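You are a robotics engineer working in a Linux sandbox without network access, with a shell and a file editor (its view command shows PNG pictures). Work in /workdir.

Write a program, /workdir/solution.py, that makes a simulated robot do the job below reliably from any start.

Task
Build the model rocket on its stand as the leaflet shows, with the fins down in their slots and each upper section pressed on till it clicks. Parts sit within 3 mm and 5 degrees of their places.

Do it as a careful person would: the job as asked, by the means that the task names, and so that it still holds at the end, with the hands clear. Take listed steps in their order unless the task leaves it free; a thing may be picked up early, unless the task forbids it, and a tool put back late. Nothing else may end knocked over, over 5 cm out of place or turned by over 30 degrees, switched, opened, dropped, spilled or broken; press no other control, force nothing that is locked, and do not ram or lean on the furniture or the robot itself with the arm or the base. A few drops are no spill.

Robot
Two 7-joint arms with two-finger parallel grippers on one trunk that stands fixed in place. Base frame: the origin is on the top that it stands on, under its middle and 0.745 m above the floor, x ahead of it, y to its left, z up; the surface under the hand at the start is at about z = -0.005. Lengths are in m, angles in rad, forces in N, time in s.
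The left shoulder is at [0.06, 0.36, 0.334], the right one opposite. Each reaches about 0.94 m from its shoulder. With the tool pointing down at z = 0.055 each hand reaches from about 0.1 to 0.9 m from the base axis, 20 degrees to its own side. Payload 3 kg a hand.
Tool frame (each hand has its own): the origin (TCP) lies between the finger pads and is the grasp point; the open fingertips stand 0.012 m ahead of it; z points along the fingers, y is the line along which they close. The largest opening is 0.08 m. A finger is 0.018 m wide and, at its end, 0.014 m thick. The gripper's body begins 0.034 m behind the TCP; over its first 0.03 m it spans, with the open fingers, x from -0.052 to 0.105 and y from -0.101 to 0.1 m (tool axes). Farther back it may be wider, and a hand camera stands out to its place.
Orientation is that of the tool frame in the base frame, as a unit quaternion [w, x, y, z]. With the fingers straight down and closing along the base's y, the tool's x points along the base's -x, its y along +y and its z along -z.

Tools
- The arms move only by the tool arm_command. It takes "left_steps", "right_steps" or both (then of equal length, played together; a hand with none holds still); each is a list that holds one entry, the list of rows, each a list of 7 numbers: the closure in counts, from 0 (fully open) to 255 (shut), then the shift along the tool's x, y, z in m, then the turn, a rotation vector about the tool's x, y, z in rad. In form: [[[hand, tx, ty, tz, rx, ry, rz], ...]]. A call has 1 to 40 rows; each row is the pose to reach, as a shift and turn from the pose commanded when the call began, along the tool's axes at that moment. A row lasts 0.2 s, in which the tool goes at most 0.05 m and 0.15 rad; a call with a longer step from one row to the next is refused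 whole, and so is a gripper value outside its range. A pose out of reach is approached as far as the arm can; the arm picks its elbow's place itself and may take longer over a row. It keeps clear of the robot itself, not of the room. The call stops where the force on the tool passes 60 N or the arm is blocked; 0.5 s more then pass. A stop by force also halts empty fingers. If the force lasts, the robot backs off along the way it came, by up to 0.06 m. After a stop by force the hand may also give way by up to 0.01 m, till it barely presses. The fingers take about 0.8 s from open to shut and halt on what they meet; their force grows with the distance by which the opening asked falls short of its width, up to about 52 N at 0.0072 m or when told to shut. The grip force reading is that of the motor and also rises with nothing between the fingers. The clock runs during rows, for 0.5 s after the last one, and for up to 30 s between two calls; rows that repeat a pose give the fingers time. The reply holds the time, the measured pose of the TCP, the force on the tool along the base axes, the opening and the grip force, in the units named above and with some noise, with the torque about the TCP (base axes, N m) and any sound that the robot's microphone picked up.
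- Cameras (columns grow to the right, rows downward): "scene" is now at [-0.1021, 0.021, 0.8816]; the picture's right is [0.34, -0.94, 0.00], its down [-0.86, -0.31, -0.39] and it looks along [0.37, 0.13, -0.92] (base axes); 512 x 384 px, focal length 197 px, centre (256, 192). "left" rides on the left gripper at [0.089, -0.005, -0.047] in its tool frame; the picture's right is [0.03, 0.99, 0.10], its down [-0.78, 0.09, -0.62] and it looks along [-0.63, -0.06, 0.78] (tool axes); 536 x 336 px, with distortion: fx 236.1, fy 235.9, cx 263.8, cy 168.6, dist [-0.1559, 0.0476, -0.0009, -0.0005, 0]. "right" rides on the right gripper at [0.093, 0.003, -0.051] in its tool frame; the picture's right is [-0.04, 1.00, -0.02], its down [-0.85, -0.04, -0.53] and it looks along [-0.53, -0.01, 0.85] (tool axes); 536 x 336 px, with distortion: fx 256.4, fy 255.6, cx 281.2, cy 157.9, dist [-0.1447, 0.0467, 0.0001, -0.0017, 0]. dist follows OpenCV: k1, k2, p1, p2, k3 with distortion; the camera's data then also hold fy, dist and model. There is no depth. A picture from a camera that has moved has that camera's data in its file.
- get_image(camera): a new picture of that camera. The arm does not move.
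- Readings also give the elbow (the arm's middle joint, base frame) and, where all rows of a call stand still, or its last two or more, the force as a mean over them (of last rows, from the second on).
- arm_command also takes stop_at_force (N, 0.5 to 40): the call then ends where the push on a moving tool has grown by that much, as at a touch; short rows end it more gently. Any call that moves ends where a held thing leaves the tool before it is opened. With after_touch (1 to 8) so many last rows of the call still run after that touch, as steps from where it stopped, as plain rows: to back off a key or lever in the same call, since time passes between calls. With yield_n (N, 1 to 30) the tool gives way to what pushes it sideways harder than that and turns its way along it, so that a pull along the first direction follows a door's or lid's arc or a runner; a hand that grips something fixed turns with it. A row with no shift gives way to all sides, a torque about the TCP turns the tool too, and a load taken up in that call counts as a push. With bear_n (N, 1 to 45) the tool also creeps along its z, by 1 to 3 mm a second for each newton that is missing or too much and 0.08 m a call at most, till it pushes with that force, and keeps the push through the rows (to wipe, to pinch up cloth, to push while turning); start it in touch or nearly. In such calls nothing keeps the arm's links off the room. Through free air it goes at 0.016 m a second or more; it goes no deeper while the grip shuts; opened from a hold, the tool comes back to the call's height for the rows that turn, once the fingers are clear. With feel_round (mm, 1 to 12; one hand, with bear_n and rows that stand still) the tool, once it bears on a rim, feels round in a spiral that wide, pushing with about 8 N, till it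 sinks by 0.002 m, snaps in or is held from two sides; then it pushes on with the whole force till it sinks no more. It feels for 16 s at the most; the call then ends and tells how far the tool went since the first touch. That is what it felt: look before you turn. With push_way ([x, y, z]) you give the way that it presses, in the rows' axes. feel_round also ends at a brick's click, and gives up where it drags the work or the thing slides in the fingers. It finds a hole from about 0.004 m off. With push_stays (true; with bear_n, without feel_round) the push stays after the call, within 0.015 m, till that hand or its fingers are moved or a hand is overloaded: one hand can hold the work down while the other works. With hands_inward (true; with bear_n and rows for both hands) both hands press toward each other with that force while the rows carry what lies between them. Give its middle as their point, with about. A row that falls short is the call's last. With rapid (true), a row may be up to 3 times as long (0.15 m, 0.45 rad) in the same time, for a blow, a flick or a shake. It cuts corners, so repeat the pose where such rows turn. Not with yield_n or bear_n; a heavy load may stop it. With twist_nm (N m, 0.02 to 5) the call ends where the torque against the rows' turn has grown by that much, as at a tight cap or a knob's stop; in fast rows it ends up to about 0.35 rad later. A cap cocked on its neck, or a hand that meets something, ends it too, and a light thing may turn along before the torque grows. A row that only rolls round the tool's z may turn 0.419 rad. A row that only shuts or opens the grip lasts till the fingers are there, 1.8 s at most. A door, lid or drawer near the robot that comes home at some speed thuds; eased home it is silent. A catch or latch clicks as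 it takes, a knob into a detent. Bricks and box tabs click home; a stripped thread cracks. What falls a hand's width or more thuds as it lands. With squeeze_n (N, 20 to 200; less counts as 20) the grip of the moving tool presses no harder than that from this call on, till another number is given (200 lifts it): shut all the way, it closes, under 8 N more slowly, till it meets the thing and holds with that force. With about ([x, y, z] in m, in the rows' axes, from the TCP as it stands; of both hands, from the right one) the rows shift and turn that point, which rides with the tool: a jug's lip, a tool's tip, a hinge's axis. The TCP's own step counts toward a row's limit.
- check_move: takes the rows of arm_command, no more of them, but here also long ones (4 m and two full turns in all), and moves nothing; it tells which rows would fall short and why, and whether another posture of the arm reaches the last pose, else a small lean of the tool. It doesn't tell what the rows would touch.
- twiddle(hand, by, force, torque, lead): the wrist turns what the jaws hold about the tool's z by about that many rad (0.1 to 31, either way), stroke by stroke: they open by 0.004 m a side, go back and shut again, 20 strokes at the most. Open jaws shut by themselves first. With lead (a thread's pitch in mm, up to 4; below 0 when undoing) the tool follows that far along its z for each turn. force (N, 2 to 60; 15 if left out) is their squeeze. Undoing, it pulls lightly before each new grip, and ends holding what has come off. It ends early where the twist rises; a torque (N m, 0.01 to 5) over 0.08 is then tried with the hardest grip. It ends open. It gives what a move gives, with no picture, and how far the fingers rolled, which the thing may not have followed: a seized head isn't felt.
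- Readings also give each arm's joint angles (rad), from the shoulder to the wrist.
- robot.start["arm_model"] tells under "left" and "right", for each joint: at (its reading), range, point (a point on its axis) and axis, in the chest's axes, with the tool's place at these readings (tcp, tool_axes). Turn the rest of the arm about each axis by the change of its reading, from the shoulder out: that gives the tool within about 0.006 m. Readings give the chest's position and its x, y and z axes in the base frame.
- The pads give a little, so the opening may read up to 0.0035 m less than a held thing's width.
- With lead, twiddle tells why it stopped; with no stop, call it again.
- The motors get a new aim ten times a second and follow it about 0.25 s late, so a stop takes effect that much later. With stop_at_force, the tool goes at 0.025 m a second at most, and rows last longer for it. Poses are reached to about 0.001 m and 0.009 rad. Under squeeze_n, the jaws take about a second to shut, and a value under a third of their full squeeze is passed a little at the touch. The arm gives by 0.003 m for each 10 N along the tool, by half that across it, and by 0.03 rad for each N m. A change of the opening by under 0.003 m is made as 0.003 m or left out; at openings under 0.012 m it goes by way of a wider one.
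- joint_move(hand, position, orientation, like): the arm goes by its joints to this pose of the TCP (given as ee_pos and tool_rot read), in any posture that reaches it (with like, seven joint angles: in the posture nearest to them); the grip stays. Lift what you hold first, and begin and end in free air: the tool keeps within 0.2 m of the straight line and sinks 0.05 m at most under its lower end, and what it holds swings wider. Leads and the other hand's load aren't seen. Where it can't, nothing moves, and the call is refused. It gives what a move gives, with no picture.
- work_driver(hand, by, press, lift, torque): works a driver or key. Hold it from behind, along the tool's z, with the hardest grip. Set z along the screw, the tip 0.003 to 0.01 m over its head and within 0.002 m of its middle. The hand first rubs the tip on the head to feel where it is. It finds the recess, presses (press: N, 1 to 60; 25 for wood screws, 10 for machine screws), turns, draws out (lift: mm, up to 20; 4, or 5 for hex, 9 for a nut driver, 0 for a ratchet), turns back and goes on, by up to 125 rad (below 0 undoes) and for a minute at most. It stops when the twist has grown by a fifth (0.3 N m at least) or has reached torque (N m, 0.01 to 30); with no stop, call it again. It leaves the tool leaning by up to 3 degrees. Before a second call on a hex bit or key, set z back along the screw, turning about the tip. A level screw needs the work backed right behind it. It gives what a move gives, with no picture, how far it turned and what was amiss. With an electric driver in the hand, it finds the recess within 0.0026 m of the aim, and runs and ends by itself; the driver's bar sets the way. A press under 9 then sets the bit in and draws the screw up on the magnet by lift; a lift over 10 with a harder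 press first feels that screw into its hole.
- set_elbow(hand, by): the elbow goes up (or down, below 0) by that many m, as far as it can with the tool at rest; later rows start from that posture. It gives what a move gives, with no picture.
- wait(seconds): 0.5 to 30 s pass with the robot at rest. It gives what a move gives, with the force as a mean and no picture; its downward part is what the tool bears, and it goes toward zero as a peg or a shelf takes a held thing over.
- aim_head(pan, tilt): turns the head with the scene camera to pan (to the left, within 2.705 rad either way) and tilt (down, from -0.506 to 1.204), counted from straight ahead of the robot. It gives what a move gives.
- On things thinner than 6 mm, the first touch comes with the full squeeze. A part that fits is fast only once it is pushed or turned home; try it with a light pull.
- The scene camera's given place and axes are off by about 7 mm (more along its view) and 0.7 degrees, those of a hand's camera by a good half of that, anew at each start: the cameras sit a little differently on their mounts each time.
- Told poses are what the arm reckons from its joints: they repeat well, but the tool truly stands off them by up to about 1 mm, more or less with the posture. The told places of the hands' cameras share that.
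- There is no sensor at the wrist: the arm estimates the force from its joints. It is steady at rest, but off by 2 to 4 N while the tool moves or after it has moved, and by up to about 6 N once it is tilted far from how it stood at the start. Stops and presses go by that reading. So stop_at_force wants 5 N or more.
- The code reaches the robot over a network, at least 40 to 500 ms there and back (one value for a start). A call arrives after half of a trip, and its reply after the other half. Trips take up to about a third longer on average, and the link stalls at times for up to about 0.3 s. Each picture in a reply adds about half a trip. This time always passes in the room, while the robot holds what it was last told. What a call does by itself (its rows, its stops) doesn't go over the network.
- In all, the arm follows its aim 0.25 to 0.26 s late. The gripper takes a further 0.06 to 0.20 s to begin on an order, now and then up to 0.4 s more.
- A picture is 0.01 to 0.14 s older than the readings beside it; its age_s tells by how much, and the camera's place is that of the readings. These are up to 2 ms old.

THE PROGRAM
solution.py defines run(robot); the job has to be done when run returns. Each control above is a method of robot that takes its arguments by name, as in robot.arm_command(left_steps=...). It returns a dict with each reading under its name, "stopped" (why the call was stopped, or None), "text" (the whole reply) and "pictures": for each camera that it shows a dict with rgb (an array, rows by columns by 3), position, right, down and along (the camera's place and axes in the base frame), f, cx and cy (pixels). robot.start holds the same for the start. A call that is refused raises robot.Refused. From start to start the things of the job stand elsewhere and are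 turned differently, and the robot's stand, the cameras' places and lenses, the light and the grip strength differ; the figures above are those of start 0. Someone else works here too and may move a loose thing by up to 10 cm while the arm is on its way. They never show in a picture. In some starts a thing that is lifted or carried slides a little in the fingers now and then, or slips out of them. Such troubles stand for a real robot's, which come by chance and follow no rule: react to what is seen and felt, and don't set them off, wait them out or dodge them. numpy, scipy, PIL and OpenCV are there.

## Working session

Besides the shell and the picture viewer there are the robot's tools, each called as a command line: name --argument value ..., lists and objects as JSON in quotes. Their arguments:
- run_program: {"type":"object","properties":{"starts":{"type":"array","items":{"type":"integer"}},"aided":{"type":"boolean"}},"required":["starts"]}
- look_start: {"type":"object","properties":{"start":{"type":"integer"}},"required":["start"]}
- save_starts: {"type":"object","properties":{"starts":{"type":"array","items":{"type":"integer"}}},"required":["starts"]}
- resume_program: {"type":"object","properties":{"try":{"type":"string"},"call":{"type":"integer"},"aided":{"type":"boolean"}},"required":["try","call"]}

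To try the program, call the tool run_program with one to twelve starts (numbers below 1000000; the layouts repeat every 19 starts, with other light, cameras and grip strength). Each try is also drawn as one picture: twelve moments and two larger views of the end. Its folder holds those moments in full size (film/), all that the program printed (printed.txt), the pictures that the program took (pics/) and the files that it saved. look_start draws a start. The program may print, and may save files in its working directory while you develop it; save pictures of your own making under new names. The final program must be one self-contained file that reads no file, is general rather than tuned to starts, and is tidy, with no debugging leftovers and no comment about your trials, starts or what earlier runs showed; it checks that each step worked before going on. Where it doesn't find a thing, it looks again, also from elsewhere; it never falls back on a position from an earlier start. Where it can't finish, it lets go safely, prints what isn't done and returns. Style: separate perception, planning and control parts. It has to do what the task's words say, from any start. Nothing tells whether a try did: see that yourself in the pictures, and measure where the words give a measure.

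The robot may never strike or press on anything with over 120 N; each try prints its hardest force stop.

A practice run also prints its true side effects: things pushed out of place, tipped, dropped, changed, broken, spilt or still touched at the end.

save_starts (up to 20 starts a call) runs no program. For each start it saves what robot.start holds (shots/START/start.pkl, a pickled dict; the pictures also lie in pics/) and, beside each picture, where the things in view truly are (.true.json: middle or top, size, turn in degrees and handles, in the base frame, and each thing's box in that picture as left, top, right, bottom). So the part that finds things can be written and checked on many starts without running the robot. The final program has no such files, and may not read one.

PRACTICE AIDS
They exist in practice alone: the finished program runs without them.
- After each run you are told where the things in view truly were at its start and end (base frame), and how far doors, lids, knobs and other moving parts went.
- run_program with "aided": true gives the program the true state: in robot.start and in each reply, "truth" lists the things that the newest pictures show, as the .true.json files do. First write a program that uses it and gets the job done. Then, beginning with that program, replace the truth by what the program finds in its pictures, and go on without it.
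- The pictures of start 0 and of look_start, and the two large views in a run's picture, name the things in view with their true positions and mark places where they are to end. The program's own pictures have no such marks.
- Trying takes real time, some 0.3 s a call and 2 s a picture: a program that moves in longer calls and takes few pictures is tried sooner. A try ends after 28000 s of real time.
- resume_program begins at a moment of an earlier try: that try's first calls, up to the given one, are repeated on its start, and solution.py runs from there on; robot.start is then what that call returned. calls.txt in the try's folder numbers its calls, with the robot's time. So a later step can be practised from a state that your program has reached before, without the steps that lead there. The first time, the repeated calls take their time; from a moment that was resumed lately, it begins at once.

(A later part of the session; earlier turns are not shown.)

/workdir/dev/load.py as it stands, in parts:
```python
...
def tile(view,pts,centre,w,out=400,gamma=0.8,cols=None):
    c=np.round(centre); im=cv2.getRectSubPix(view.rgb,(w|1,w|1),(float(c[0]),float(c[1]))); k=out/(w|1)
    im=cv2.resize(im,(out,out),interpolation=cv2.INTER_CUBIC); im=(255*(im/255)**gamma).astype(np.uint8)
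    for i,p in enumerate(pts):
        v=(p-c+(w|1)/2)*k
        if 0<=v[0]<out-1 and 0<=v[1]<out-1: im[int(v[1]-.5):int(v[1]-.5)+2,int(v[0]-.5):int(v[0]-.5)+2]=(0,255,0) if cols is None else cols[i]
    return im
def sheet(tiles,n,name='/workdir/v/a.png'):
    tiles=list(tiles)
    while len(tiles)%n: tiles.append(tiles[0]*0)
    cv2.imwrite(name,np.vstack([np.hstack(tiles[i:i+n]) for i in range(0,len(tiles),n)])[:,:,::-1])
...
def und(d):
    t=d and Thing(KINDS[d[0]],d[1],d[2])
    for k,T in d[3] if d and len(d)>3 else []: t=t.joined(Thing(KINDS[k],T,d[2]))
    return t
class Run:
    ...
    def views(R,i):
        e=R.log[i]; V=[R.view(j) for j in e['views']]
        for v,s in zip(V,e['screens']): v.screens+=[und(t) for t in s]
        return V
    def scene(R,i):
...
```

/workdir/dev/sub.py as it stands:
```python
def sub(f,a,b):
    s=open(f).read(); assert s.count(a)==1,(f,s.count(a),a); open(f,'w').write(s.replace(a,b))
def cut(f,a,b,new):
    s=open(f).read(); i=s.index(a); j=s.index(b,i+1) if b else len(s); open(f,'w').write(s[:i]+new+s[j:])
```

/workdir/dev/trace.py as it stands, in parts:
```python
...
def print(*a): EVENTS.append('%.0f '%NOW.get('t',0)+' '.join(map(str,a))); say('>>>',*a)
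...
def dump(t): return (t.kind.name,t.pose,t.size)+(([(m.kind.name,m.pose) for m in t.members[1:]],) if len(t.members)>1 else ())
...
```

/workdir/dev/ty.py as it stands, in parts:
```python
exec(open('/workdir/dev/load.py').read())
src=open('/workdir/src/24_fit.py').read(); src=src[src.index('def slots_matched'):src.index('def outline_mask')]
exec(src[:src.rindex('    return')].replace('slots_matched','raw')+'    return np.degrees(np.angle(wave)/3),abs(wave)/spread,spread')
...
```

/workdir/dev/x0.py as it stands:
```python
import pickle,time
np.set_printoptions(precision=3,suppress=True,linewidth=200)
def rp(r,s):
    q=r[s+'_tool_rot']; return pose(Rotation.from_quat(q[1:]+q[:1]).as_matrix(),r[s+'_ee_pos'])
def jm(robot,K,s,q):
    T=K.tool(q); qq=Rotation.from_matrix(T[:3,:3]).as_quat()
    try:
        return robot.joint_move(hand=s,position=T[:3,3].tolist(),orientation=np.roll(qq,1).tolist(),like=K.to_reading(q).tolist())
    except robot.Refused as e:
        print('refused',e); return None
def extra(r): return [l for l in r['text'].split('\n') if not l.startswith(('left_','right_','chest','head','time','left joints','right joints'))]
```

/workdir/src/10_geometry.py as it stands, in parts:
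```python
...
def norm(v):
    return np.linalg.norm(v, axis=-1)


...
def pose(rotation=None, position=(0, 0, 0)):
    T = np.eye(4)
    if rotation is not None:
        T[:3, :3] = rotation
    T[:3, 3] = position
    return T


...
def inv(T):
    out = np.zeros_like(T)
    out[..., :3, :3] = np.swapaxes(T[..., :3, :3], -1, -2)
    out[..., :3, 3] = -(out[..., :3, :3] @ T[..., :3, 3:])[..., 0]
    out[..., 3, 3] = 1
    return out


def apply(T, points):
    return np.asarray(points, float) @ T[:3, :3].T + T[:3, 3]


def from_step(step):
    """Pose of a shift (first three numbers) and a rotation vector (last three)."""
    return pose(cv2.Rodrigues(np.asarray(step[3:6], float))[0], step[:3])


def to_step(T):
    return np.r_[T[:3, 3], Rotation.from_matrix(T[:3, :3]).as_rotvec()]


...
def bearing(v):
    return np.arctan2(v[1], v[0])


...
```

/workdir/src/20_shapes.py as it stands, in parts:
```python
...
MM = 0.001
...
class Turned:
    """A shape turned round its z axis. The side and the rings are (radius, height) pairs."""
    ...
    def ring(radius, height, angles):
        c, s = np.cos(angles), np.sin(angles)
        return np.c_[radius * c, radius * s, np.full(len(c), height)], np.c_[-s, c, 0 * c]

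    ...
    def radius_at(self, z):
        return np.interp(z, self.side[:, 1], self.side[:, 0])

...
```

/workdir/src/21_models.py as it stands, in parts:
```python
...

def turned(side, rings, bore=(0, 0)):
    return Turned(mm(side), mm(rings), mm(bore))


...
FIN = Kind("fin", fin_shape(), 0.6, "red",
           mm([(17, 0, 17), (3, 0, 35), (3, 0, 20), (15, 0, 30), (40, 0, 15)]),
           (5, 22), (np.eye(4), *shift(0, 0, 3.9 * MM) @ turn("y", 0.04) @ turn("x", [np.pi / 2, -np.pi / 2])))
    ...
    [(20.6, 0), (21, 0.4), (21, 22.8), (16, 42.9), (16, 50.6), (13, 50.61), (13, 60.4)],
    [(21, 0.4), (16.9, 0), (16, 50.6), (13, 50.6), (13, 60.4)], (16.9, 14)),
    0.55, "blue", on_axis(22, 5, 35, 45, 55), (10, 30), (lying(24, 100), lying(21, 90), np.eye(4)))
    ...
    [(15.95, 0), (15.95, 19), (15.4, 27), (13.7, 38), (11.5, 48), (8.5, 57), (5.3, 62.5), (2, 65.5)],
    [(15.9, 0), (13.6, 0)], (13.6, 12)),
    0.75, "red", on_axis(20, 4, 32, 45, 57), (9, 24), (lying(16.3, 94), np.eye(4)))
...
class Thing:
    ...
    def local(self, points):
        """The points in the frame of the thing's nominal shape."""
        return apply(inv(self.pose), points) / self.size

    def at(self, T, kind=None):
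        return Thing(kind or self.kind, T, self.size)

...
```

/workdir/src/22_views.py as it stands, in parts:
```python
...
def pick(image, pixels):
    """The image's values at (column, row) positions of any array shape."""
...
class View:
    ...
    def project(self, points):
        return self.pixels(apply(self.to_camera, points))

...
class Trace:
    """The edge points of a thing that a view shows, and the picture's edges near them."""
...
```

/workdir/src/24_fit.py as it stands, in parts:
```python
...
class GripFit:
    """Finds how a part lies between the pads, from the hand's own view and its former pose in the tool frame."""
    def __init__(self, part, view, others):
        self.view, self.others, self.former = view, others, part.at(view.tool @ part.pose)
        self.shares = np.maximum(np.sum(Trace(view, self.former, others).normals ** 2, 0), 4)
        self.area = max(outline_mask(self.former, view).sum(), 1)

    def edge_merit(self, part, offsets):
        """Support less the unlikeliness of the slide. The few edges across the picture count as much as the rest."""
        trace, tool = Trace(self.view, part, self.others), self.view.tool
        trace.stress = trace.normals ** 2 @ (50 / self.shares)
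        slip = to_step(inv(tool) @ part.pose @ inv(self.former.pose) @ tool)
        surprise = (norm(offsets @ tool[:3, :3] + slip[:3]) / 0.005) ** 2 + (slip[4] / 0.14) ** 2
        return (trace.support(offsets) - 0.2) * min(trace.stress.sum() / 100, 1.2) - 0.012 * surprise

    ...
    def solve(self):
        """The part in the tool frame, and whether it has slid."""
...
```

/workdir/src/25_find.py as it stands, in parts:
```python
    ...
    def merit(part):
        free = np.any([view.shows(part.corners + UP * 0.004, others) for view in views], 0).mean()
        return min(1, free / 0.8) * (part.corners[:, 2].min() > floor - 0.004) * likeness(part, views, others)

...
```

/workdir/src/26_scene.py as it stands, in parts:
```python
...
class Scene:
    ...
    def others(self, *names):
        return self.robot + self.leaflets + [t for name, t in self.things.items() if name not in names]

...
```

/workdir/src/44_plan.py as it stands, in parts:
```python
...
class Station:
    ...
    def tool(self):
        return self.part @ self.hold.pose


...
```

View /workdir/v/a.png

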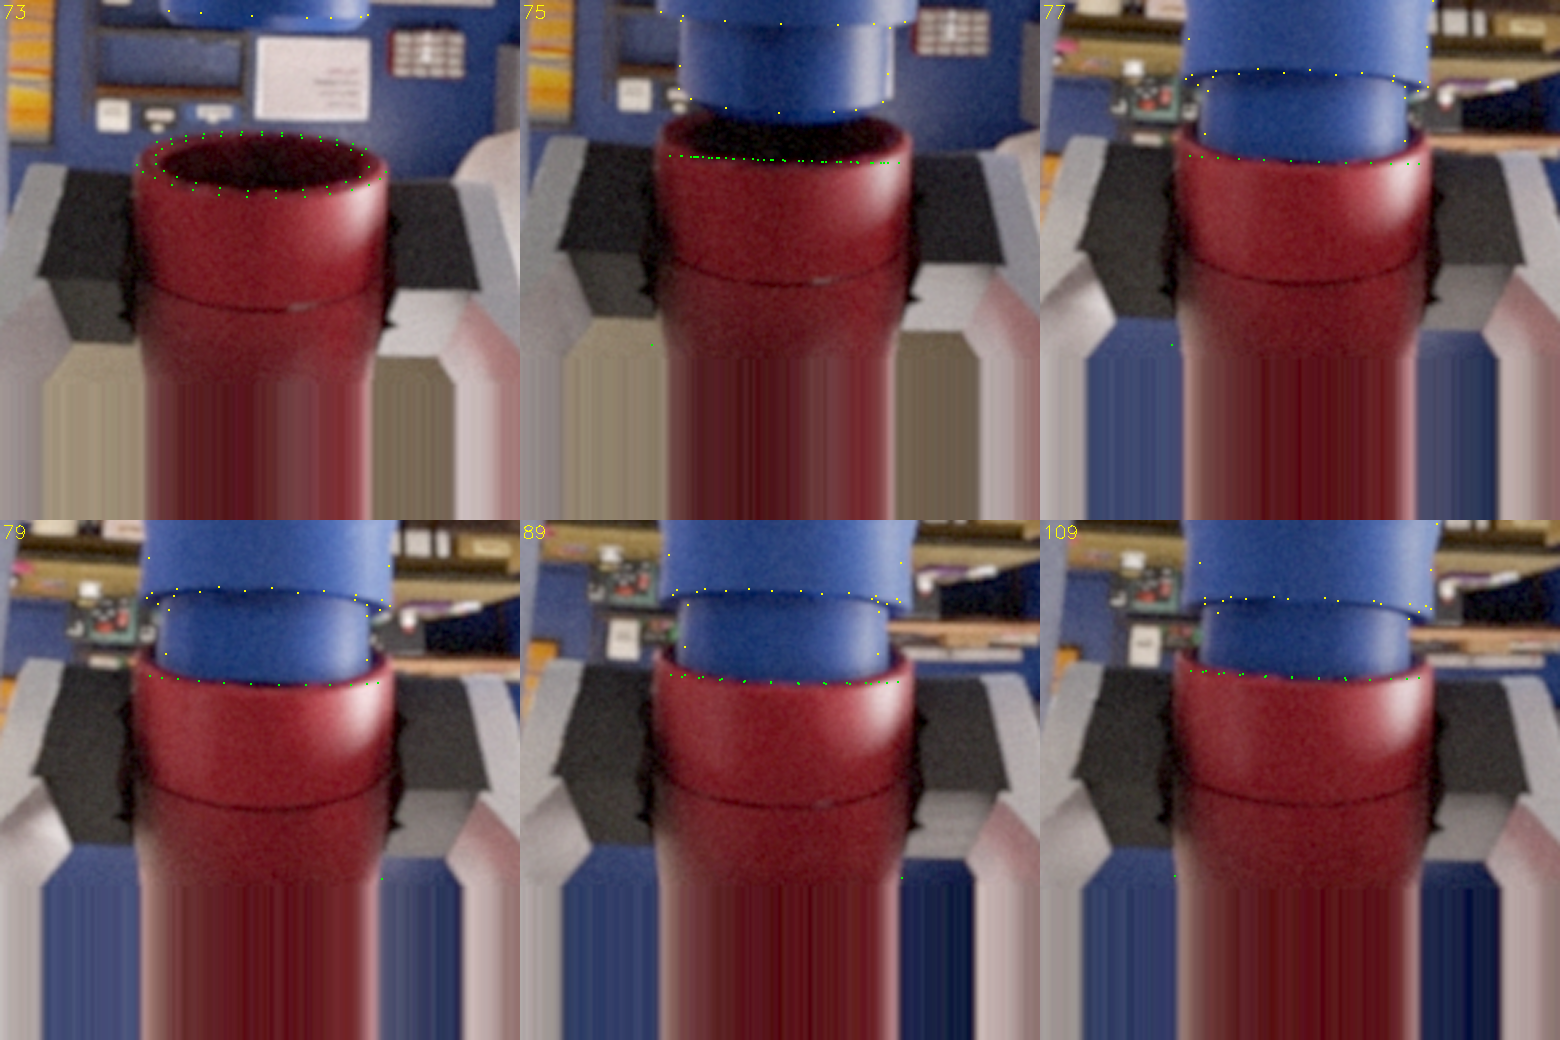

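```bash
cd /workdir && sed -n '/^class Trace/,$p' src/22_views.py; sed -n '/^class Turned/,/^class Slotted/p' src/20_shapes.py; cat dev/two.sh
```

```text
class Trace:
    """The edge points of a thing that a view shows, and the picture's edges near them."""

    def __init__(self, view, thing, others=(), most=1000):
        self.view, shape, T = view, thing.kind.shape, thing.scaled
        eye = thing.local(view.eye)
        points, ways, shown = shape.edges(eye)
        shown &= np.arange(len(points)) % (len(points) // most + 1) == 0
        shown &= abs(np.sum(ways * unit(eye - points), 1)) < np.resize([0.995, 0.95, 0.97, 0.9], len(points))
        shown[shown] = view.shows(apply(T, points[shown]), others)
        shown[shown] = ~shape.hides(points[shown], eye, -0.15 * MM)
        self.points = points[shown]
        self.local = apply(view.to_camera @ T, self.points)
        self.pixels = view.pixels(self.local)
        way = unit(view.project(apply(T, self.points + 1e-4 * ways[shown])) - self.pixels)
        self.normals = way[:, ::-1] * [1, -1]
        self.stress = np.ones(len(way))   # how much each point counts toward the support

    def support(self, offsets):
        """How well the picture's edges run along the points, for each shift in the base frame."""
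        nx, ny = self.normals.T
        local = self.local + (offsets @ self.view.pose[:3, :3])[:, None]
        grain = pick(self.view.grain, self.view.pixels(local.astype(np.float32)))
        wanted = np.c_[nx * nx - ny * ny, 2 * nx * ny] * self.stress[:, None]
        return grain.reshape(len(offsets), -1) @ wanted.ravel() / max(self.stress.sum(), 1)

    def match(self, reach):
        """Takes the best edge within that many pixels across each point."""
        steps = np.arange(-reach - 1, reach + 1.01, 0.5)
        sideways = self.normals[:, None, None, ::-1] * [1, -1] * np.array([-1.2, 0, 1.2])[:, None]
        grid = self.pixels[:, None, None] + self.normals[:, None, None] * steps[:, None, None] + sideways
        profile = pick(self.view.tones, grid).mean(2)
        slope = norm(profile[:, 2:] - profile[:, :-2])
        left, middle, right = slope[:, :-2], slope[:, 1:-1], slope[:, 2:]
        merit = ((middle >= left) & (middle > right)) * middle / (middle + 12)
        best = (merit * np.exp(-(steps[2:-2] / reach) ** 2)).argmax(1)
        rows = np.arange(len(best))
        a, b, c = left[rows, best], middle[rows, best], right[rows, best]
        offset = steps[2:-2][best] + np.clip(0.25 * (c - a) / np.maximum(2 * b - a - c, 1e-6), -.25, .25)
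        self.found = self.pixels + self.normals * offset[:, None]
        self.weights = np.clip((b - 2) / 6, 0, 1) * (merit[rows, best] > 0)
        return self

    def misses(self, to_camera):
        """Distances in pixels from the matched edges, for a pose in the camera's frame."""
        return np.sum((self.view.pixels(apply(to_camera, self.points)) - self.found) * self.normals, 1)


def robust_solve(misses, weights, x, width, noise=1.0, rounds=4):
    """Minimises the misses, with little regard for those beyond width, plus |x| squared."""
    base, start = misses(x), x
    J = np.stack([(misses(x + step) - base) / 1e-3 for step in np.eye(len(x)) * 1e-3], 1)
    for _ in range(rounds):
        miss = base + J @ (x - start)
        w = weights / (1 + (miss / width) ** 2) ** 2 / noise ** 2
        H = J.T @ (J * w[:, None]) + np.eye(len(x))
        x = x - np.linalg.solve(H, J.T @ (w * miss) + x)
    return x


class Turned:
    """A shape turned round its z axis. The side and the rings are (radius, height) pairs."""

    def __init__(self, side, rings, bore=(0.0, 0.0), spacing=1.5 * MM):
        self.side, self.bore = np.array(side, float), bore
        self.radius, self.height = self.side.max(0)
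        round_about = np.arange(24) * np.pi / 12
        hoops = [self.ring(r, z, round_about)[0] for r, z in side]
        self.corners, self.prisms = np.vstack(hoops), list(zip(hoops, hoops[1:]))
        parts = [self.ring(r, z, np.linspace(0, 2 * np.pi, min(120, int(2 * np.pi * r / spacing)), False))
                 for r, z in rings]
        self.points, self.ways = (np.vstack(column) for column in zip(*parts))
        flank = [((r, 0, z), (r2, 0, z2)) for (r, z), (r2, z2) in zip(side, side[1:]) if z2 - z > 0.5 * MM]
        self.flank = along_lines(flank, spacing)

    @staticmethod
    def ring(radius, height, angles):
        c, s = np.cos(angles), np.sin(angles)
        return np.c_[radius * c, radius * s, np.full(len(c), height)], np.c_[-s, c, 0 * c]

    def edges(self, eye):
        (r, _, z), (dr, _, dz) = self.flank[0].T, self.flank[1].T
        cosine = (r + dr / dz * (eye[2] - z)) / max(norm(eye[:2]), 1e-9)
        points, ways, valid = [self.points], [self.ways], [np.ones(len(self.points), bool)]
        for sign in (1, -1):
            angle = bearing(eye) + sign * np.arccos(np.clip(cosine, -1, 1))
            points.append(np.c_[r * np.cos(angle), r * np.sin(angle), z])
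            ways.append(np.c_[dr * np.cos(angle), dr * np.sin(angle), dz])
            valid.append(abs(cosine) < 0.95)
        return np.vstack(points), np.vstack(ways), np.concatenate(valid)

    def radius_at(self, z):
        return np.interp(z, self.side[:, 1], self.side[:, 0])

    def contains(self, points, grown):
        r, z = norm(points[..., :2]), points[..., 2]
        inside = (z > -grown) & (z < self.height + grown) & (r < self.radius_at(z - grown) + grown)
        return inside & ((r > self.bore[0] - grown) | (z > self.bore[1] - grown))

    def hides(self, points, eye, grown):
        rays = unit(eye - points)
        offset = points - UP * self.height / 2
        nearest = -np.sum(offset * rays, 1)
        size = np.hypot(self.radius, self.height / 2) + abs(grown)
        half = np.sqrt(np.maximum(size ** 2 - norm(offset) ** 2 + nearest ** 2, 0))
        first, last = np.maximum(nearest - half, 0), np.minimum(nearest + half, norm(eye - points))
        near = last > first
        steps = first[near, None] + (last - first)[near, None] * np.linspace(0.02, 1, 50) ** 1.4
        hidden = np.zeros(len(points), bool)
        hidden[near] = self.contains(points[near, None] + rays[near, None] * steps[..., None], grown).any(1)
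        return hidden


class SlottedCan(Turned):
#!/bin/bash
export OMP_NUM_THREADS=1 OPENBLAS_NUM_THREADS=1; s=$1; shift
python $s 0 "$@" > /tmp/b0 2>&1 & python $s 1 "$@" > /tmp/b1 2>&1; wait; cat /tmp/b0 /tmp/b1 | sort | uniq -c | cut -c5-260
```

```bash
cd /workdir && export OMP_NUM_THREADS=1 OPENBLAS_NUM_THREADS=1 && cat > /tmp/a.py <<'E'
exec(open('/workdir/dev/load.py').read())
N=0
for f in sorted(glob.glob('runs/02*/log.pkl')+glob.glob('runs/01[3-9]*/log.pkl')):
    R=Run(f.split('/')[1]); bad=None
    for i,e in enumerate(R.log):
        if e['what']!='in_hand': continue
        v=R.d['views'][e['views'][0]]; a,b=und(e['after']),und(e['before']); w=a.at(v['tool']@a.pose); w0=b.at(v['tool']@b.pose)
        tr=[t for t in v.get('truth') or [] if t['name'].startswith(a.kind.name) and (a.kind is not FIN or t['name'][4:] not in('can','holder'))]
        if not tr: continue
        t=min(tr,key=lambda t:norm(w.middle-t['centre'])); N+=1
        def err(w): return 'd %.1f tilt %+.0f'%(norm(w.middle-t['centre'])*1000,np.degrees(np.arccos(w.pose[2,2]))-t.get('tilt',0))
        s=to_step(a.pose@inv(b.pose)); slid=abs(s[4])>.03 or norm(s[:3])>.002
        off=abs(np.degrees(np.arccos(w.pose[2,2]))-t.get('tilt',0))>3.5 or norm(w.middle-t['centre'])>.005
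        if slid or off and bad!=a.kind: print(R.name,i,a.kind.name,'SLID' if slid else '    ',(s[[0,2]]*1000).round(1),round(np.degrees(s[4])),'| before',err(w0),'after',err(w))
        bad=a.kind if off else None
print(N)
E
python3 /tmp/a.py
```

```text
018_start6 49 body tube SLID [-6.7  9.5] 2 | before d 13.7 tilt -4 after d 2.3 tilt -2
018_start6 50 body tube      [-0.3 -1.6] -1 | before d 3.0 tilt -5 after d 4.1 tilt -4
020_start25 35 body tube SLID [ 0.9 -0. ] 2 | before d 0.5 tilt +0 after d 1.5 tilt +2
020_start25 63 body tube SLID [-0.8 -0.8] -2 | before d 1.4 tilt +1 after d 1.2 tilt -2
020_start27 25 body tube SLID [0.2 2. ] 3 | before d 0.8 tilt +0 after d 1.5 tilt +3
020_start27 30 payload bay SLID [ 0.2 -1.1] -6 | before d 3.1 tilt +6 after d 1.9 tilt -0
020_start27 31 payload bay SLID [7.5 5.1] 3 | before d 7.9 tilt +0 after d 1.5 tilt +1
021_start29 10 fin can SLID [ 1.4 -0.4] 2 | before d 2.0 tilt -0 after d 1.5 tilt +2
021_start31 101 payload bay SLID [0.2 0.2] -3 | before d 1.8 tilt -2 after d 1.2 tilt +0
021_start33 112 payload bay SLID [-1.3 -1.7] 9 | before d 0.6 tilt -0 after d 1.3 tilt +9
022_start34 55 body tube SLID [4.8 3.3] 3 | before d 5.7 tilt -3 after d 1.5 tilt -1
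022_start34 113 payload bay SLID [2.1 1.3] 0 | before d 1.7 tilt -1 after d 2.7 tilt -1
022_start34 114 payload bay SLID [2.1 1.3] 0 | before d 1.9 tilt -1 after d 2.1 tilt -1
022_start34 116 payload bay SLID [2.  1.3] 1 | before d 2.4 tilt -1 after d 2.6 tilt -0
022_start35 49 body tube SLID [-0.7 -4.3] -8 | before d 1.0 tilt +0 after d 4.4 tilt +8
022_start35 51 body tube SLID [0.4 3.6] 2 | before d 3.9 tilt -2 after d 0.3 tilt +0
022_start35 62 payload bay SLID [-2.1  0.4] -1 | before d 0.4 tilt -1 after d 1.8 tilt +0
022_start35 75 nose cone SLID [-2.  -2.9] -17 | before d 1.5 tilt -1 after d 8.2 tilt +16
022_start35 79 nose cone SLID [-1.6  2. ] 3 | before d 7.8 tilt -17 after d 4.5 tilt -14
022_start36 64 payload bay SLID [-2.1  0.5] 0 | before d 1.2 tilt +0 after d 1.4 tilt +0
022_start50 47 body tube SLID [-1. -1.] -2 | before d 1.2 tilt +0 after d 0.9 tilt -1
022_start50 67 nose cone SLID [-0.9 -1.5] -2 | before d 1.1 tilt +0 after d 2.1 tilt -2
257
```

```bash
cd /workdir && export OMP_NUM_THREADS=1 OPENBLAS_NUM_THREADS=1 && cat > dev/tg.py <<'E'
# GripFit replay: real records, and the same with a made-up slide
exec(open('/workdir/dev/load.py').read())
for a in sys.argv[3:]: exec(open(a).read())
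half,every=int(sys.argv[1]),int(sys.argv[2])
SPECIAL={('021_start33',112):'b',('022_start35',49):'b',('022_start35',75):'b',('022_start35',77):73,('022_start35',79):73,('020_start27',25):'b',('020_start25',35):'b',('020_start25',63):'b',('022_start50',67):'b',('021_start29',10):'b',
 ('018_start6',49):'a',('020_start27',31):'a',('020_start27',30):'a',('022_start34',55):'a'}
stat=collections.defaultdict(list)
for f in sorted(glob.glob('runs/02*/log.pkl')+glob.glob('runs/01[89]*/log.pkl'))[half::2]:
    R=Run(f.split('/')[1]); rng=np.random.default_rng(1); n=0; ref=None; dirty=False; lastk=None
    for i,e in enumerate(R.log):
        if e['what']=='on_rocket' or e['what']=='survey': dirty=False
        if e['what']!='in_hand': continue
        a,b=und(e['after']),und(e['before']); s=to_step(a.pose@inv(b.pose)); dirty|=abs(s[4])>.02 or norm(s[:3])>.0018
        sp=SPECIAL.get((R.name,i)); n+=1; d=rng.normal(size=3)*[.004,.004,.07]*rng.choice([1,1,2]); d=d.clip([-.012,-.012,-.35],[.012,.012,.35])
        if not sp and (dirty or n%every): continue
        if isinstance(sp,int): a=b=und(R.log[sp]['after'])
        ref=b if sp=='b' else a; v=R.views(i)[0]; o=R.scene(i).others()
        for mode,former in (('real',b),('slid',ref.at(from_step(np.array([d[0],0,d[1],0,d[2],0]))@ref.pose))):
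            got,slid=GripFit(former,v,o).solve(); dp=norm((got.pose-ref.pose)[:3,3])*1000; da=np.degrees(abs(to_step(got.pose@inv(ref.pose))[4]))
            stat[mode,a.kind.name].append((dp,da))
            if mode=='real' and (sp or dp>2 or da>3) or os.environ.get('V') and (dp>4 or da>6): print(R.name,i,a.kind.name,mode,sp or '','%.1f mm %.1f deg'%(dp,da),slid,(d*[1000,1000,57]).round(0) if mode=='slid' else '')
pickle.dump(stat,open('/tmp/tg%d.pkl'%half,'wb'))
E
cat > dev/tg.sh <<'E'
#!/bin/bash
dev/two.sh dev/tg.py "$@"; python3 -c "
import pickle,numpy as np
a,b=(pickle.load(open('/tmp/tg%d.pkl'%i,'rb')) for i in (0,1))
for k in sorted(a):
    x=np.array(a[k]+b[k]); print(k,len(x),'median',np.median(x,0).round(1),'bad',((x[:,0]>2)|(x[:,1]>3)).sum(),'very',((x[:,0]>4)|(x[:,1]>6)).sum())"
E
chmod +x dev/tg.sh; time dev/tg.sh 2
```

```text
  1 018_start6 49 body tube real a 0.0 mm 0.0 deg True 
  1 020_start25 35 body tube real b 2.1 mm 1.7 deg True 
  1 020_start25 63 body tube real b 1.9 mm 2.2 deg True 
  1 020_start27 25 body tube real b 1.5 mm 2.7 deg True 
  1 020_start27 30 payload bay real a 0.0 mm 0.0 deg True 
  1 020_start27 31 payload bay real a 0.0 mm 0.0 deg True 
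  1 021_start29 10 fin can real b 2.7 mm 1.8 deg True 
  1 021_start33 112 payload bay real b 4.1 mm 9.3 deg True 
  1 022_start34 55 body tube real a 0.0 mm 0.0 deg True 
  1 022_start35 49 body tube real b 4.5 mm 8.2 deg True 
  1 022_start35 75 nose cone real b 5.9 mm 17.3 deg True 
  1 022_start35 77 nose cone real 73 0.1 mm 0.0 deg False 
  1 022_start35 79 nose cone real 73 2.2 mm 7.1 deg True 
  1 022_start50 67 nose cone real b 1.5 mm 2.3 deg True 
('real', 'body tube') 24 median [0. 0.] bad 2 very 1
('real', 'fin') 165 median [0. 0.] bad 0 very 0
('real', 'fin can') 37 median [0. 0.] bad 1 very 0
('real', 'nose cone') 23 median [0. 0.] bad 2 very 2
('real', 'payload bay') 21 median [0. 0.] bad 1 very 1
('slid', 'body tube') 24 median [0.4 0.7] bad 5 very 3
('slid', 'fin') 165 median [0.8 0.4] bad 32 very 4
('slid', 'fin can') 37 median [0.1 0.2] bad 6 very 0
('slid', 'nose cone') 23 median [1.2 1.5] bad 12 very 3
('slid', 'payload bay') 21 median [0.4 0.9] bad 6 very 0
real	1m46.798s
user	3m8.065s
sys	0m1.857s
```

```bash
cd /workdir && export OMP_NUM_THREADS=1 OPENBLAS_NUM_THREADS=1 && cat > dev/th2.py <<'E'
# th2.py RUN:i ... : in-hand records, before (yellow) and after (green)
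exec(open('/workdir/dev/load.py').read())
T=[]
for x in sys.argv[1:]:
    R=Run(x.split(':')[0]); i=int(x.split(':')[1])
    e=R.log[i]; v=R.views(i)[0]; S=R.scene(i); P=[];C=[]
    for k,c in (('before',(255,255,0)),('after',(0,255,0))):
        a=und(e[k]); w=a.at(v.tool@a.pose); p=Trace(v,w,S.others()).pixels; P+=list(p); C+=[c]*len(p)
    c=v.project(w.corners).clip([0,0],v.size)
    T.append(tile(v,P,(c.min(0)+c.max(0))/2,int(np.ptp(c,axis=0).max()+40),560,.7,C)); cv2.putText(T[-1],x,(2,18),0,.6,(255,255,0),1)
sheet(T,3)
E
python3 dev/th2.py 021_start33:112 022_start35:49 020_start27:25 020_start27:30 020_start27:31 022_start34:55
```

```text
(no output)
```

View /workdir/v/a.png

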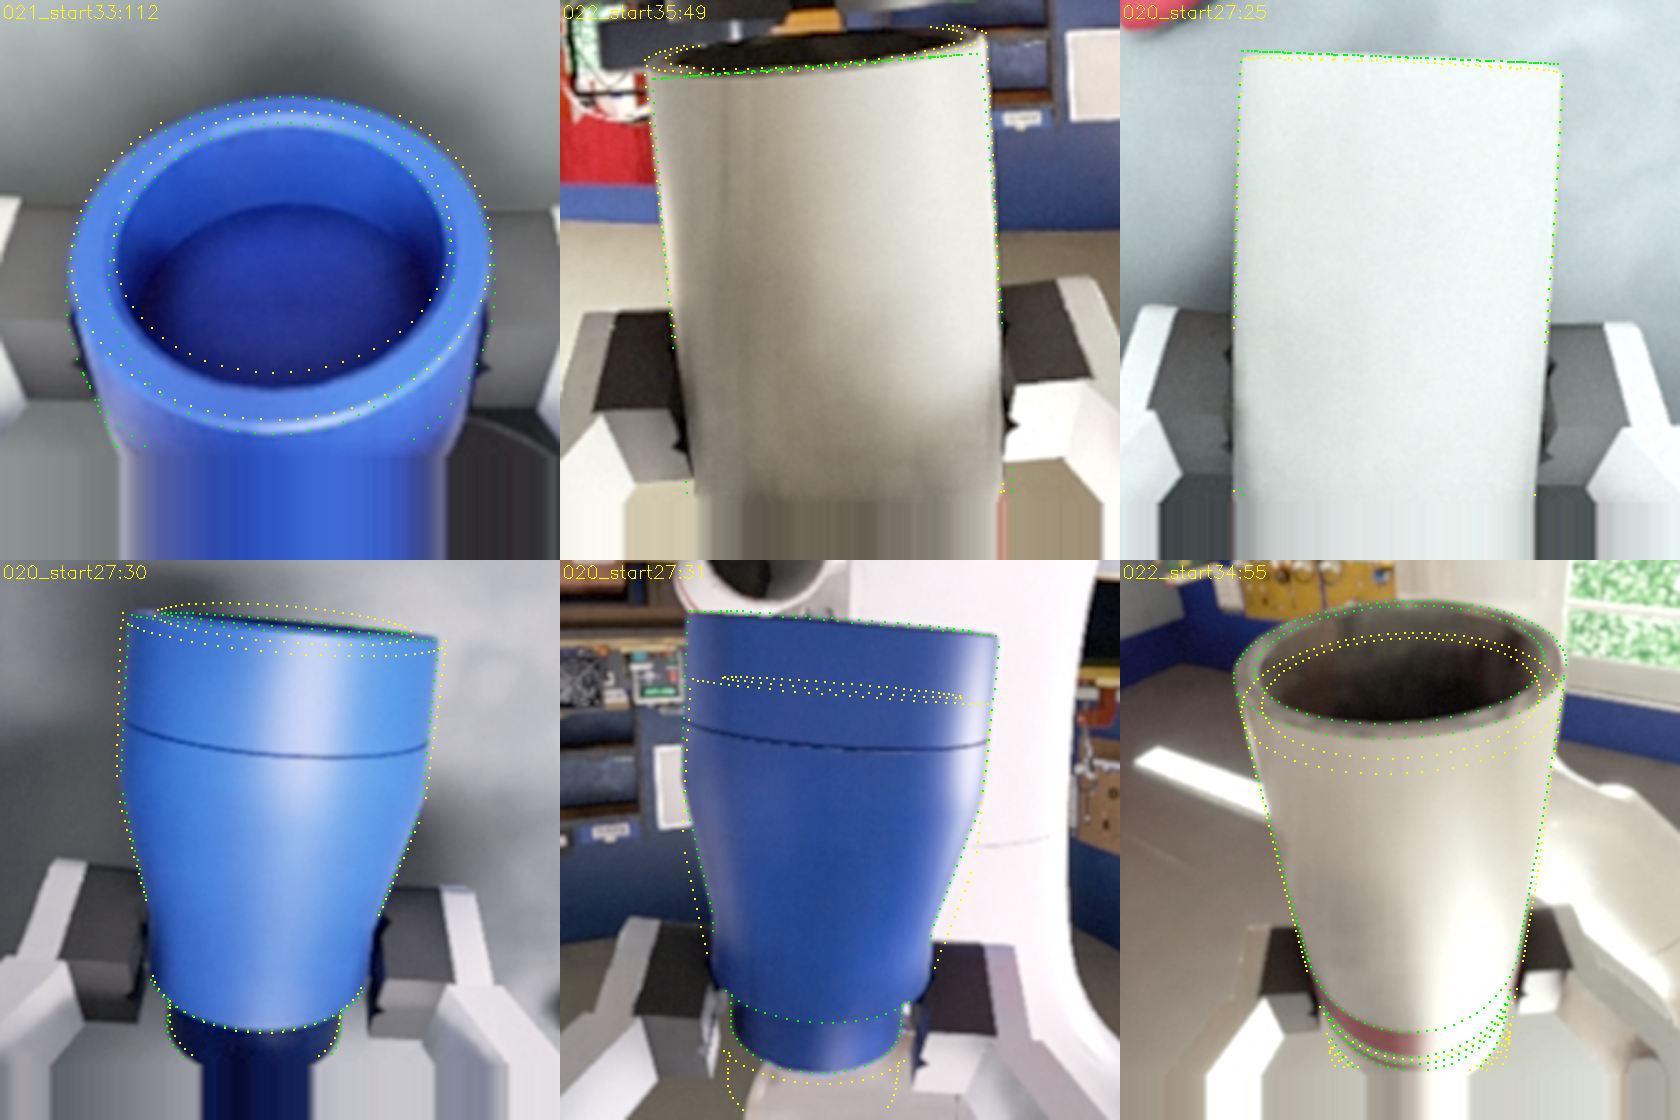

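```bash
cd /workdir && cat > /tmp/e.py <<'E'
exec(open('/workdir/dev/sub.py').read())
f='src/24_fit.py'
sub(f,'''        self.shares = np.maximum(np.sum(Trace(view, self.former, others).normals ** 2, 0), 4)
''','''        self.shares = np.maximum(Trace(view, self.former, others).spans().sum(0), 3)
''')
sub(f,"trace.stress = trace.normals ** 2 @ (50 / self.shares)","trace.stress = trace.spans() @ (50 / self.shares)")
f='src/22_views.py'
sub(f,'''    def support(self, offsets):''','''    def spans(self):
        """How much upright and how much level edge each point stands for; points on one spot share it."""
        crowding = np.exp(-(cdist(self.pixels, self.pixels) / 2.5) ** 2).sum(1)
        return self.normals ** 2 / crowding[:, None]

    def support(self, offsets):''')
sub('dev/tg.py',"('021_start33',112):'b'","('021_start33',112):'a'")
E
python3 /tmp/e.py; dev/tg.sh 2
```

```text
  1 018_start6 49 body tube real a 0.0 mm 0.0 deg True 
  1 020_start25 35 body tube real b 0.3 mm 0.6 deg False 
  1 020_start25 63 body tube real b 0.8 mm 0.7 deg False 
  1 020_start27 25 body tube real b 0.5 mm 0.4 deg False 
  1 020_start27 30 payload bay real a 0.0 mm 0.0 deg True 
  1 020_start27 31 payload bay real a 0.0 mm 0.1 deg True 
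  1 021_start29 10 fin can real b 0.5 mm 0.2 deg False 
  1 021_start33 112 payload bay real a 3.5 mm 7.7 deg True 
  1 022_start34 55 body tube real a 0.0 mm 0.0 deg True 
  1 022_start35 49 body tube real b 0.2 mm 0.2 deg False 
  1 022_start35 75 nose cone real b 0.2 mm 0.0 deg False 
  1 022_start35 77 nose cone real 73 0.1 mm 0.0 deg False 
  1 022_start35 79 nose cone real 73 2.2 mm 7.1 deg True 
  1 022_start50 67 nose cone real b 1.7 mm 0.6 deg True 
('real', 'body tube') 24 median [0. 0.] bad 0 very 0
('real', 'fin') 165 median [0. 0.] bad 0 very 0
('real', 'fin can') 37 median [0. 0.] bad 0 very 0
('real', 'nose cone') 23 median [0. 0.] bad 1 very 1
('real', 'payload bay') 21 median [0. 0.] bad 1 very 1
('slid', 'body tube') 24 median [0.2 0.1] bad 0 very 0
('slid', 'fin') 165 median [0.8 0.5] bad 31 very 3
('slid', 'fin can') 37 median [0.1 0.1] bad 1 very 0
('slid', 'nose cone') 23 median [1.2 1.7] bad 12 very 5
('slid', 'payload bay') 21 median [0.3 0.5] bad 5 very 1
```

```bash
cd /workdir && export OMP_NUM_THREADS=1 OPENBLAS_NUM_THREADS=1 && cat > /tmp/a.py <<'E'
exec(open('/workdir/dev/load.py').read())
out=collections.defaultdict(list)
for f in sorted(glob.glob('runs/02[02]*/log.pkl')):
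    R=Run(f.split('/')[1]); seen=set()
    for i,e in enumerate(R.log):
        if e['what']!='in_hand' or e['name'] in seen or e['name'] not in('payload bay','nose cone','body tube'): continue
        seen.add(e['name']); v=R.views(i)[0]; a=und(e['after']); w=a.at(v.tool@a.pose); ang=bearing(w.local(v.eye))+np.linspace(-.9,.9,40)
        Z=np.arange(5,34,.1); p=[]
        for z in Z:
            P=apply(w.scaled,Turned.ring(w.kind.shape.radius_at(z*MM),z*MM,ang)[0]); p.append(pick(v.tones,v.project(P))[:,0].mean())
        p=np.array(p); d=(p[:-20]+p[20:])/2-p[10:-10]; out[e['name']].append('%.1f(%.0f)'%(Z[10+d.argmax()],d.max()))
for k in out: print(k,*out[k])
E
python3 /tmp/a.py; sed -n '/^class View/,/^class Trace/p' src/22_views.py | grep -n -A14 "def tones\|def grain"
```

```text
body tube 9.1(0) 27.8(0) 14.6(0) 30.6(0) 18.6(0) 6.1(0) 26.3(0) 26.5(0)
payload bay 13.5(14) 14.5(43) 9.5(0) 13.9(36) 13.3(9) 13.7(1) 14.8(12) 28.8(0)
nose cone 12.1(19) 12.2(3) 12.2(7) 14.0(1) 12.4(23) 12.4(22) 18.9(0)
21:    def grain(self):
22-        return grain_of(self.tones)
23-
24-    @functools.cached_property
25-    def colours(self):
26-        """A mask for each colour name, judged against the grey of the table."""
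27-        top = self.smooth.max(2)
28-        plain = (self.smooth.min(2) > 0.7 * top) & (top > 60) & (top < 240)
29-        grey = np.median(self.smooth[plain][::7], 0) if plain.any() else np.float32(128)
30-        hue, purity, light = cv2.split(cv2.cvtColor(self.smooth / grey, cv2.COLOR_RGB2HSV))
31-        masks = {"red": ((hue < 22) | (hue > 338)) & (purity > 0.28) & (light > 0.2),
32-                 "wood": (hue > 22) & (hue < 90) & (purity > 0.13) & (light > 0.4),
33-                 "blue": (hue > 195) & (hue < 245) & (purity > 0.22) & (light > 0.2),
34-                 "black": light < 0.5,
35-                 "any": (purity > 0.35) & (light > 0.4)}
```

```bash
cd /workdir && cat > /tmp/e.py <<'E'
exec(open('/workdir/dev/sub.py').read())
f='src/20_shapes.py'
sub(f,'''    """A shape turned round its z axis. The side and the rings are (radius, height) pairs."""

    def __init__(self, side, rings, bore=(0.0, 0.0), spacing=1.5 * MM):''','''    """A shape turned round its z axis. The side, the rings and the bore are (radius, height) pairs.

    A ring as high as the bore is deep is a fine seam, which shows only from close by."""

    def __init__(self, side, rings, bore=(0.0, -1.0), spacing=1.5 * MM):''')
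sub(f,"[self.ways], [np.ones(len(self.points), bool)]\n        for sign","[self.ways], [(self.points[:, 2] != self.bore[1]) | (norm(eye) < 0.15)]\n        for sign")
f='src/21_models.py'
sub(f,"def turned(side, rings, bore=(0, 0)):","def turned(side, rings, bore=(0, -1)):")
sub(f,"[(21, 0.4), (16.9, 0), (16, 50.6)","[(21, 0.4), (21, 14), (16.9, 0), (16, 50.6)")
sub(f,"[(15.9, 0), (13.6, 0)], (13.6, 12))","[(15.9, 0), (15.95, 12.2), (13.6, 0)], (13.6, 12.2))")
E
python3 /tmp/e.py; grep -n "bore" src/*.py | cut -c1-170; dev/tg.sh 2 | grep -v " [ab] 0\.[0-9] mm"
```

```text
src/20_shapes.py:58:    """A shape turned round its z axis. The side, the rings and the bore are (radius, height) pairs.
src/20_shapes.py:60:    A ring as high as the bore is deep is a fine seam, which shows only from close by."""
src/20_shapes.py:62:    def __init__(self, side, rings, bore=(0.0, -1.0), spacing=1.5 * MM):
src/20_shapes.py:63:        self.side, self.bore = np.array(side, float), bore
src/20_shapes.py:82:        points, ways, valid = [self.points], [self.ways], [(self.points[:, 2] != self.bore[1]) | (norm(eye) < 0.15)]
src/20_shapes.py:96:        return inside & ((r > self.bore[0] - grown) | (z > self.bore[1] - grown))
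src/20_shapes.py:115:    def __init__(self, radius, shoulder, spigot, height, bore, back, lip, pocket, neck, floor):
src/20_shapes.py:117:        super().__init__(side, side + [(bore, height)], (bore, 1.0), 1.2 * MM)
src/21_models.py:36:def turned(side, rings, bore=(0, -1)):
src/21_models.py:37:    return Turned(mm(side), mm(rings), mm(bore))
  1 021_start33 112 payload bay real a 3.3 mm 8.6 deg True 
  1 022_start35 77 nose cone real 73 0.7 mm 0.1 deg False 
  1 022_start35 79 nose cone real 73 0.7 mm 0.0 deg False 
  1 022_start50 67 nose cone real b 1.7 mm 0.6 deg True 
('real', 'body tube') 24 median [0. 0.] bad 0 very 0
('real', 'fin') 165 median [0. 0.] bad 0 very 0
('real', 'fin can') 37 median [0. 0.] bad 0 very 0
('real', 'nose cone') 23 median [0.3 0. ] bad 0 very 0
('real', 'payload bay') 21 median [0.1 0.1] bad 1 very 1
('slid', 'body tube') 24 median [0.2 0.1] bad 0 very 0
('slid', 'fin') 165 median [0.8 0.5] bad 31 very 3
('slid', 'fin can') 37 median [0.1 0.1] bad 1 very 0
('slid', 'nose cone') 23 median [1.2 1.3] bad 9 very 3
('slid', 'payload bay') 21 median [0.5 1.2] bad 6 very 2
```

```bash
cd /workdir && python3 - <<'E'
exec(open('/workdir/dev/sub.py').read())
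sub('dev/tg.py',"        if not sp and (dirty or n%every): continue","        if not sp and (dirty or n%every) or os.environ.get('K') and a.kind.name[-3:] not in os.environ['K']: continue")
sub('dev/tg.py',"os.environ.get('V') and (dp>4 or da>6): print(","os.environ.get('V') and (dp>3 or da>4.5): print(")
sub('dev/tg.py',"if mode=='slid' else '')","if mode=='slid' else '','merit got %.2f ref %.2f'%tuple(G.merit(t.at(v.tool@t.pose)) for t in (got,ref)))")
sub('dev/tg.py',"got,slid=GripFit(former,v,o).solve()","G=GripFit(former,v,o); got,slid=G.solve()")
E
V=1 K="bay cone" dev/tg.sh 1 | grep -v "real [ab0-9]"
```

```text
  1 018_start11 237 nose cone slid  1.3 mm 4.9 deg False [ 1. -2. -5.] merit got 0.50 ref 0.53
  1 018_start11 238 nose cone slid  0.8 mm 4.7 deg True [ 0. -4. -5.] merit got 0.28 ref 0.24
  1 018_start11 240 nose cone slid  7.3 mm 16.5 deg True [-4. -5.  9.] merit got 0.06 ref -0.04
  1 018_start13 66 payload bay slid  4.2 mm 3.3 deg True [ 1. -7. -5.] merit got 0.72 ref 0.69
  1 018_start13 67 payload bay slid  3.1 mm 2.0 deg True [ 4.  3. -3.] merit got 0.51 ref 0.50
  1 018_start6 81 nose cone slid  5.4 mm 11.1 deg True [-3.  2. -4.] merit got 0.64 ref 0.46
  1 020_start27 40 nose cone slid  3.2 mm 1.1 deg True [-4.  7. -9.] merit got 1.09 ref 1.04
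  1 021_start33 112 payload bay slid a 4.7 mm 8.9 deg True [-2.  7. -5.] merit got 1.07 ref 1.11
  1 022_start34 105 payload bay real  1.8 mm 5.2 deg True  merit got 1.03 ref 0.90
  1 022_start34 105 payload bay slid  1.9 mm 5.2 deg True [-6. -0. -2.] merit got 1.13 ref 1.06
  1 022_start35 75 nose cone slid b 4.8 mm 2.9 deg True [-11.   3.  -5.] merit got 0.65 ref 0.51
  1 022_start35 79 nose cone slid 73 3.5 mm 7.4 deg True [ 2. -4. -6.] merit got 0.61 ref 0.53
('real', 'nose cone') 39 median [0.2 0. ] bad 0 very 0
('real', 'payload bay') 40 median [0.1 0. ] bad 2 very 1
('slid', 'nose cone') 39 median [1.1 1.1] bad 13 very 4
('slid', 'payload bay') 40 median [0.5 1.1] bad 9 very 2
```

```bash
cd /workdir && export OMP_NUM_THREADS=1 OPENBLAS_NUM_THREADS=1 && python3 - <<'E'
exec(open('/workdir/dev/sub.py').read())
sub('dev/th2.py',"a=und(e[k]);","a=und(e[k]) if k=='before' else GripFit(und(e['before']),v,S.others()).solve()[0];")
E
python3 dev/th2.py 022_start34:105 018_start11:240 018_start6:81 018_start13:66 022_start50:67 018_start11:237
```

```text
(no output)
```

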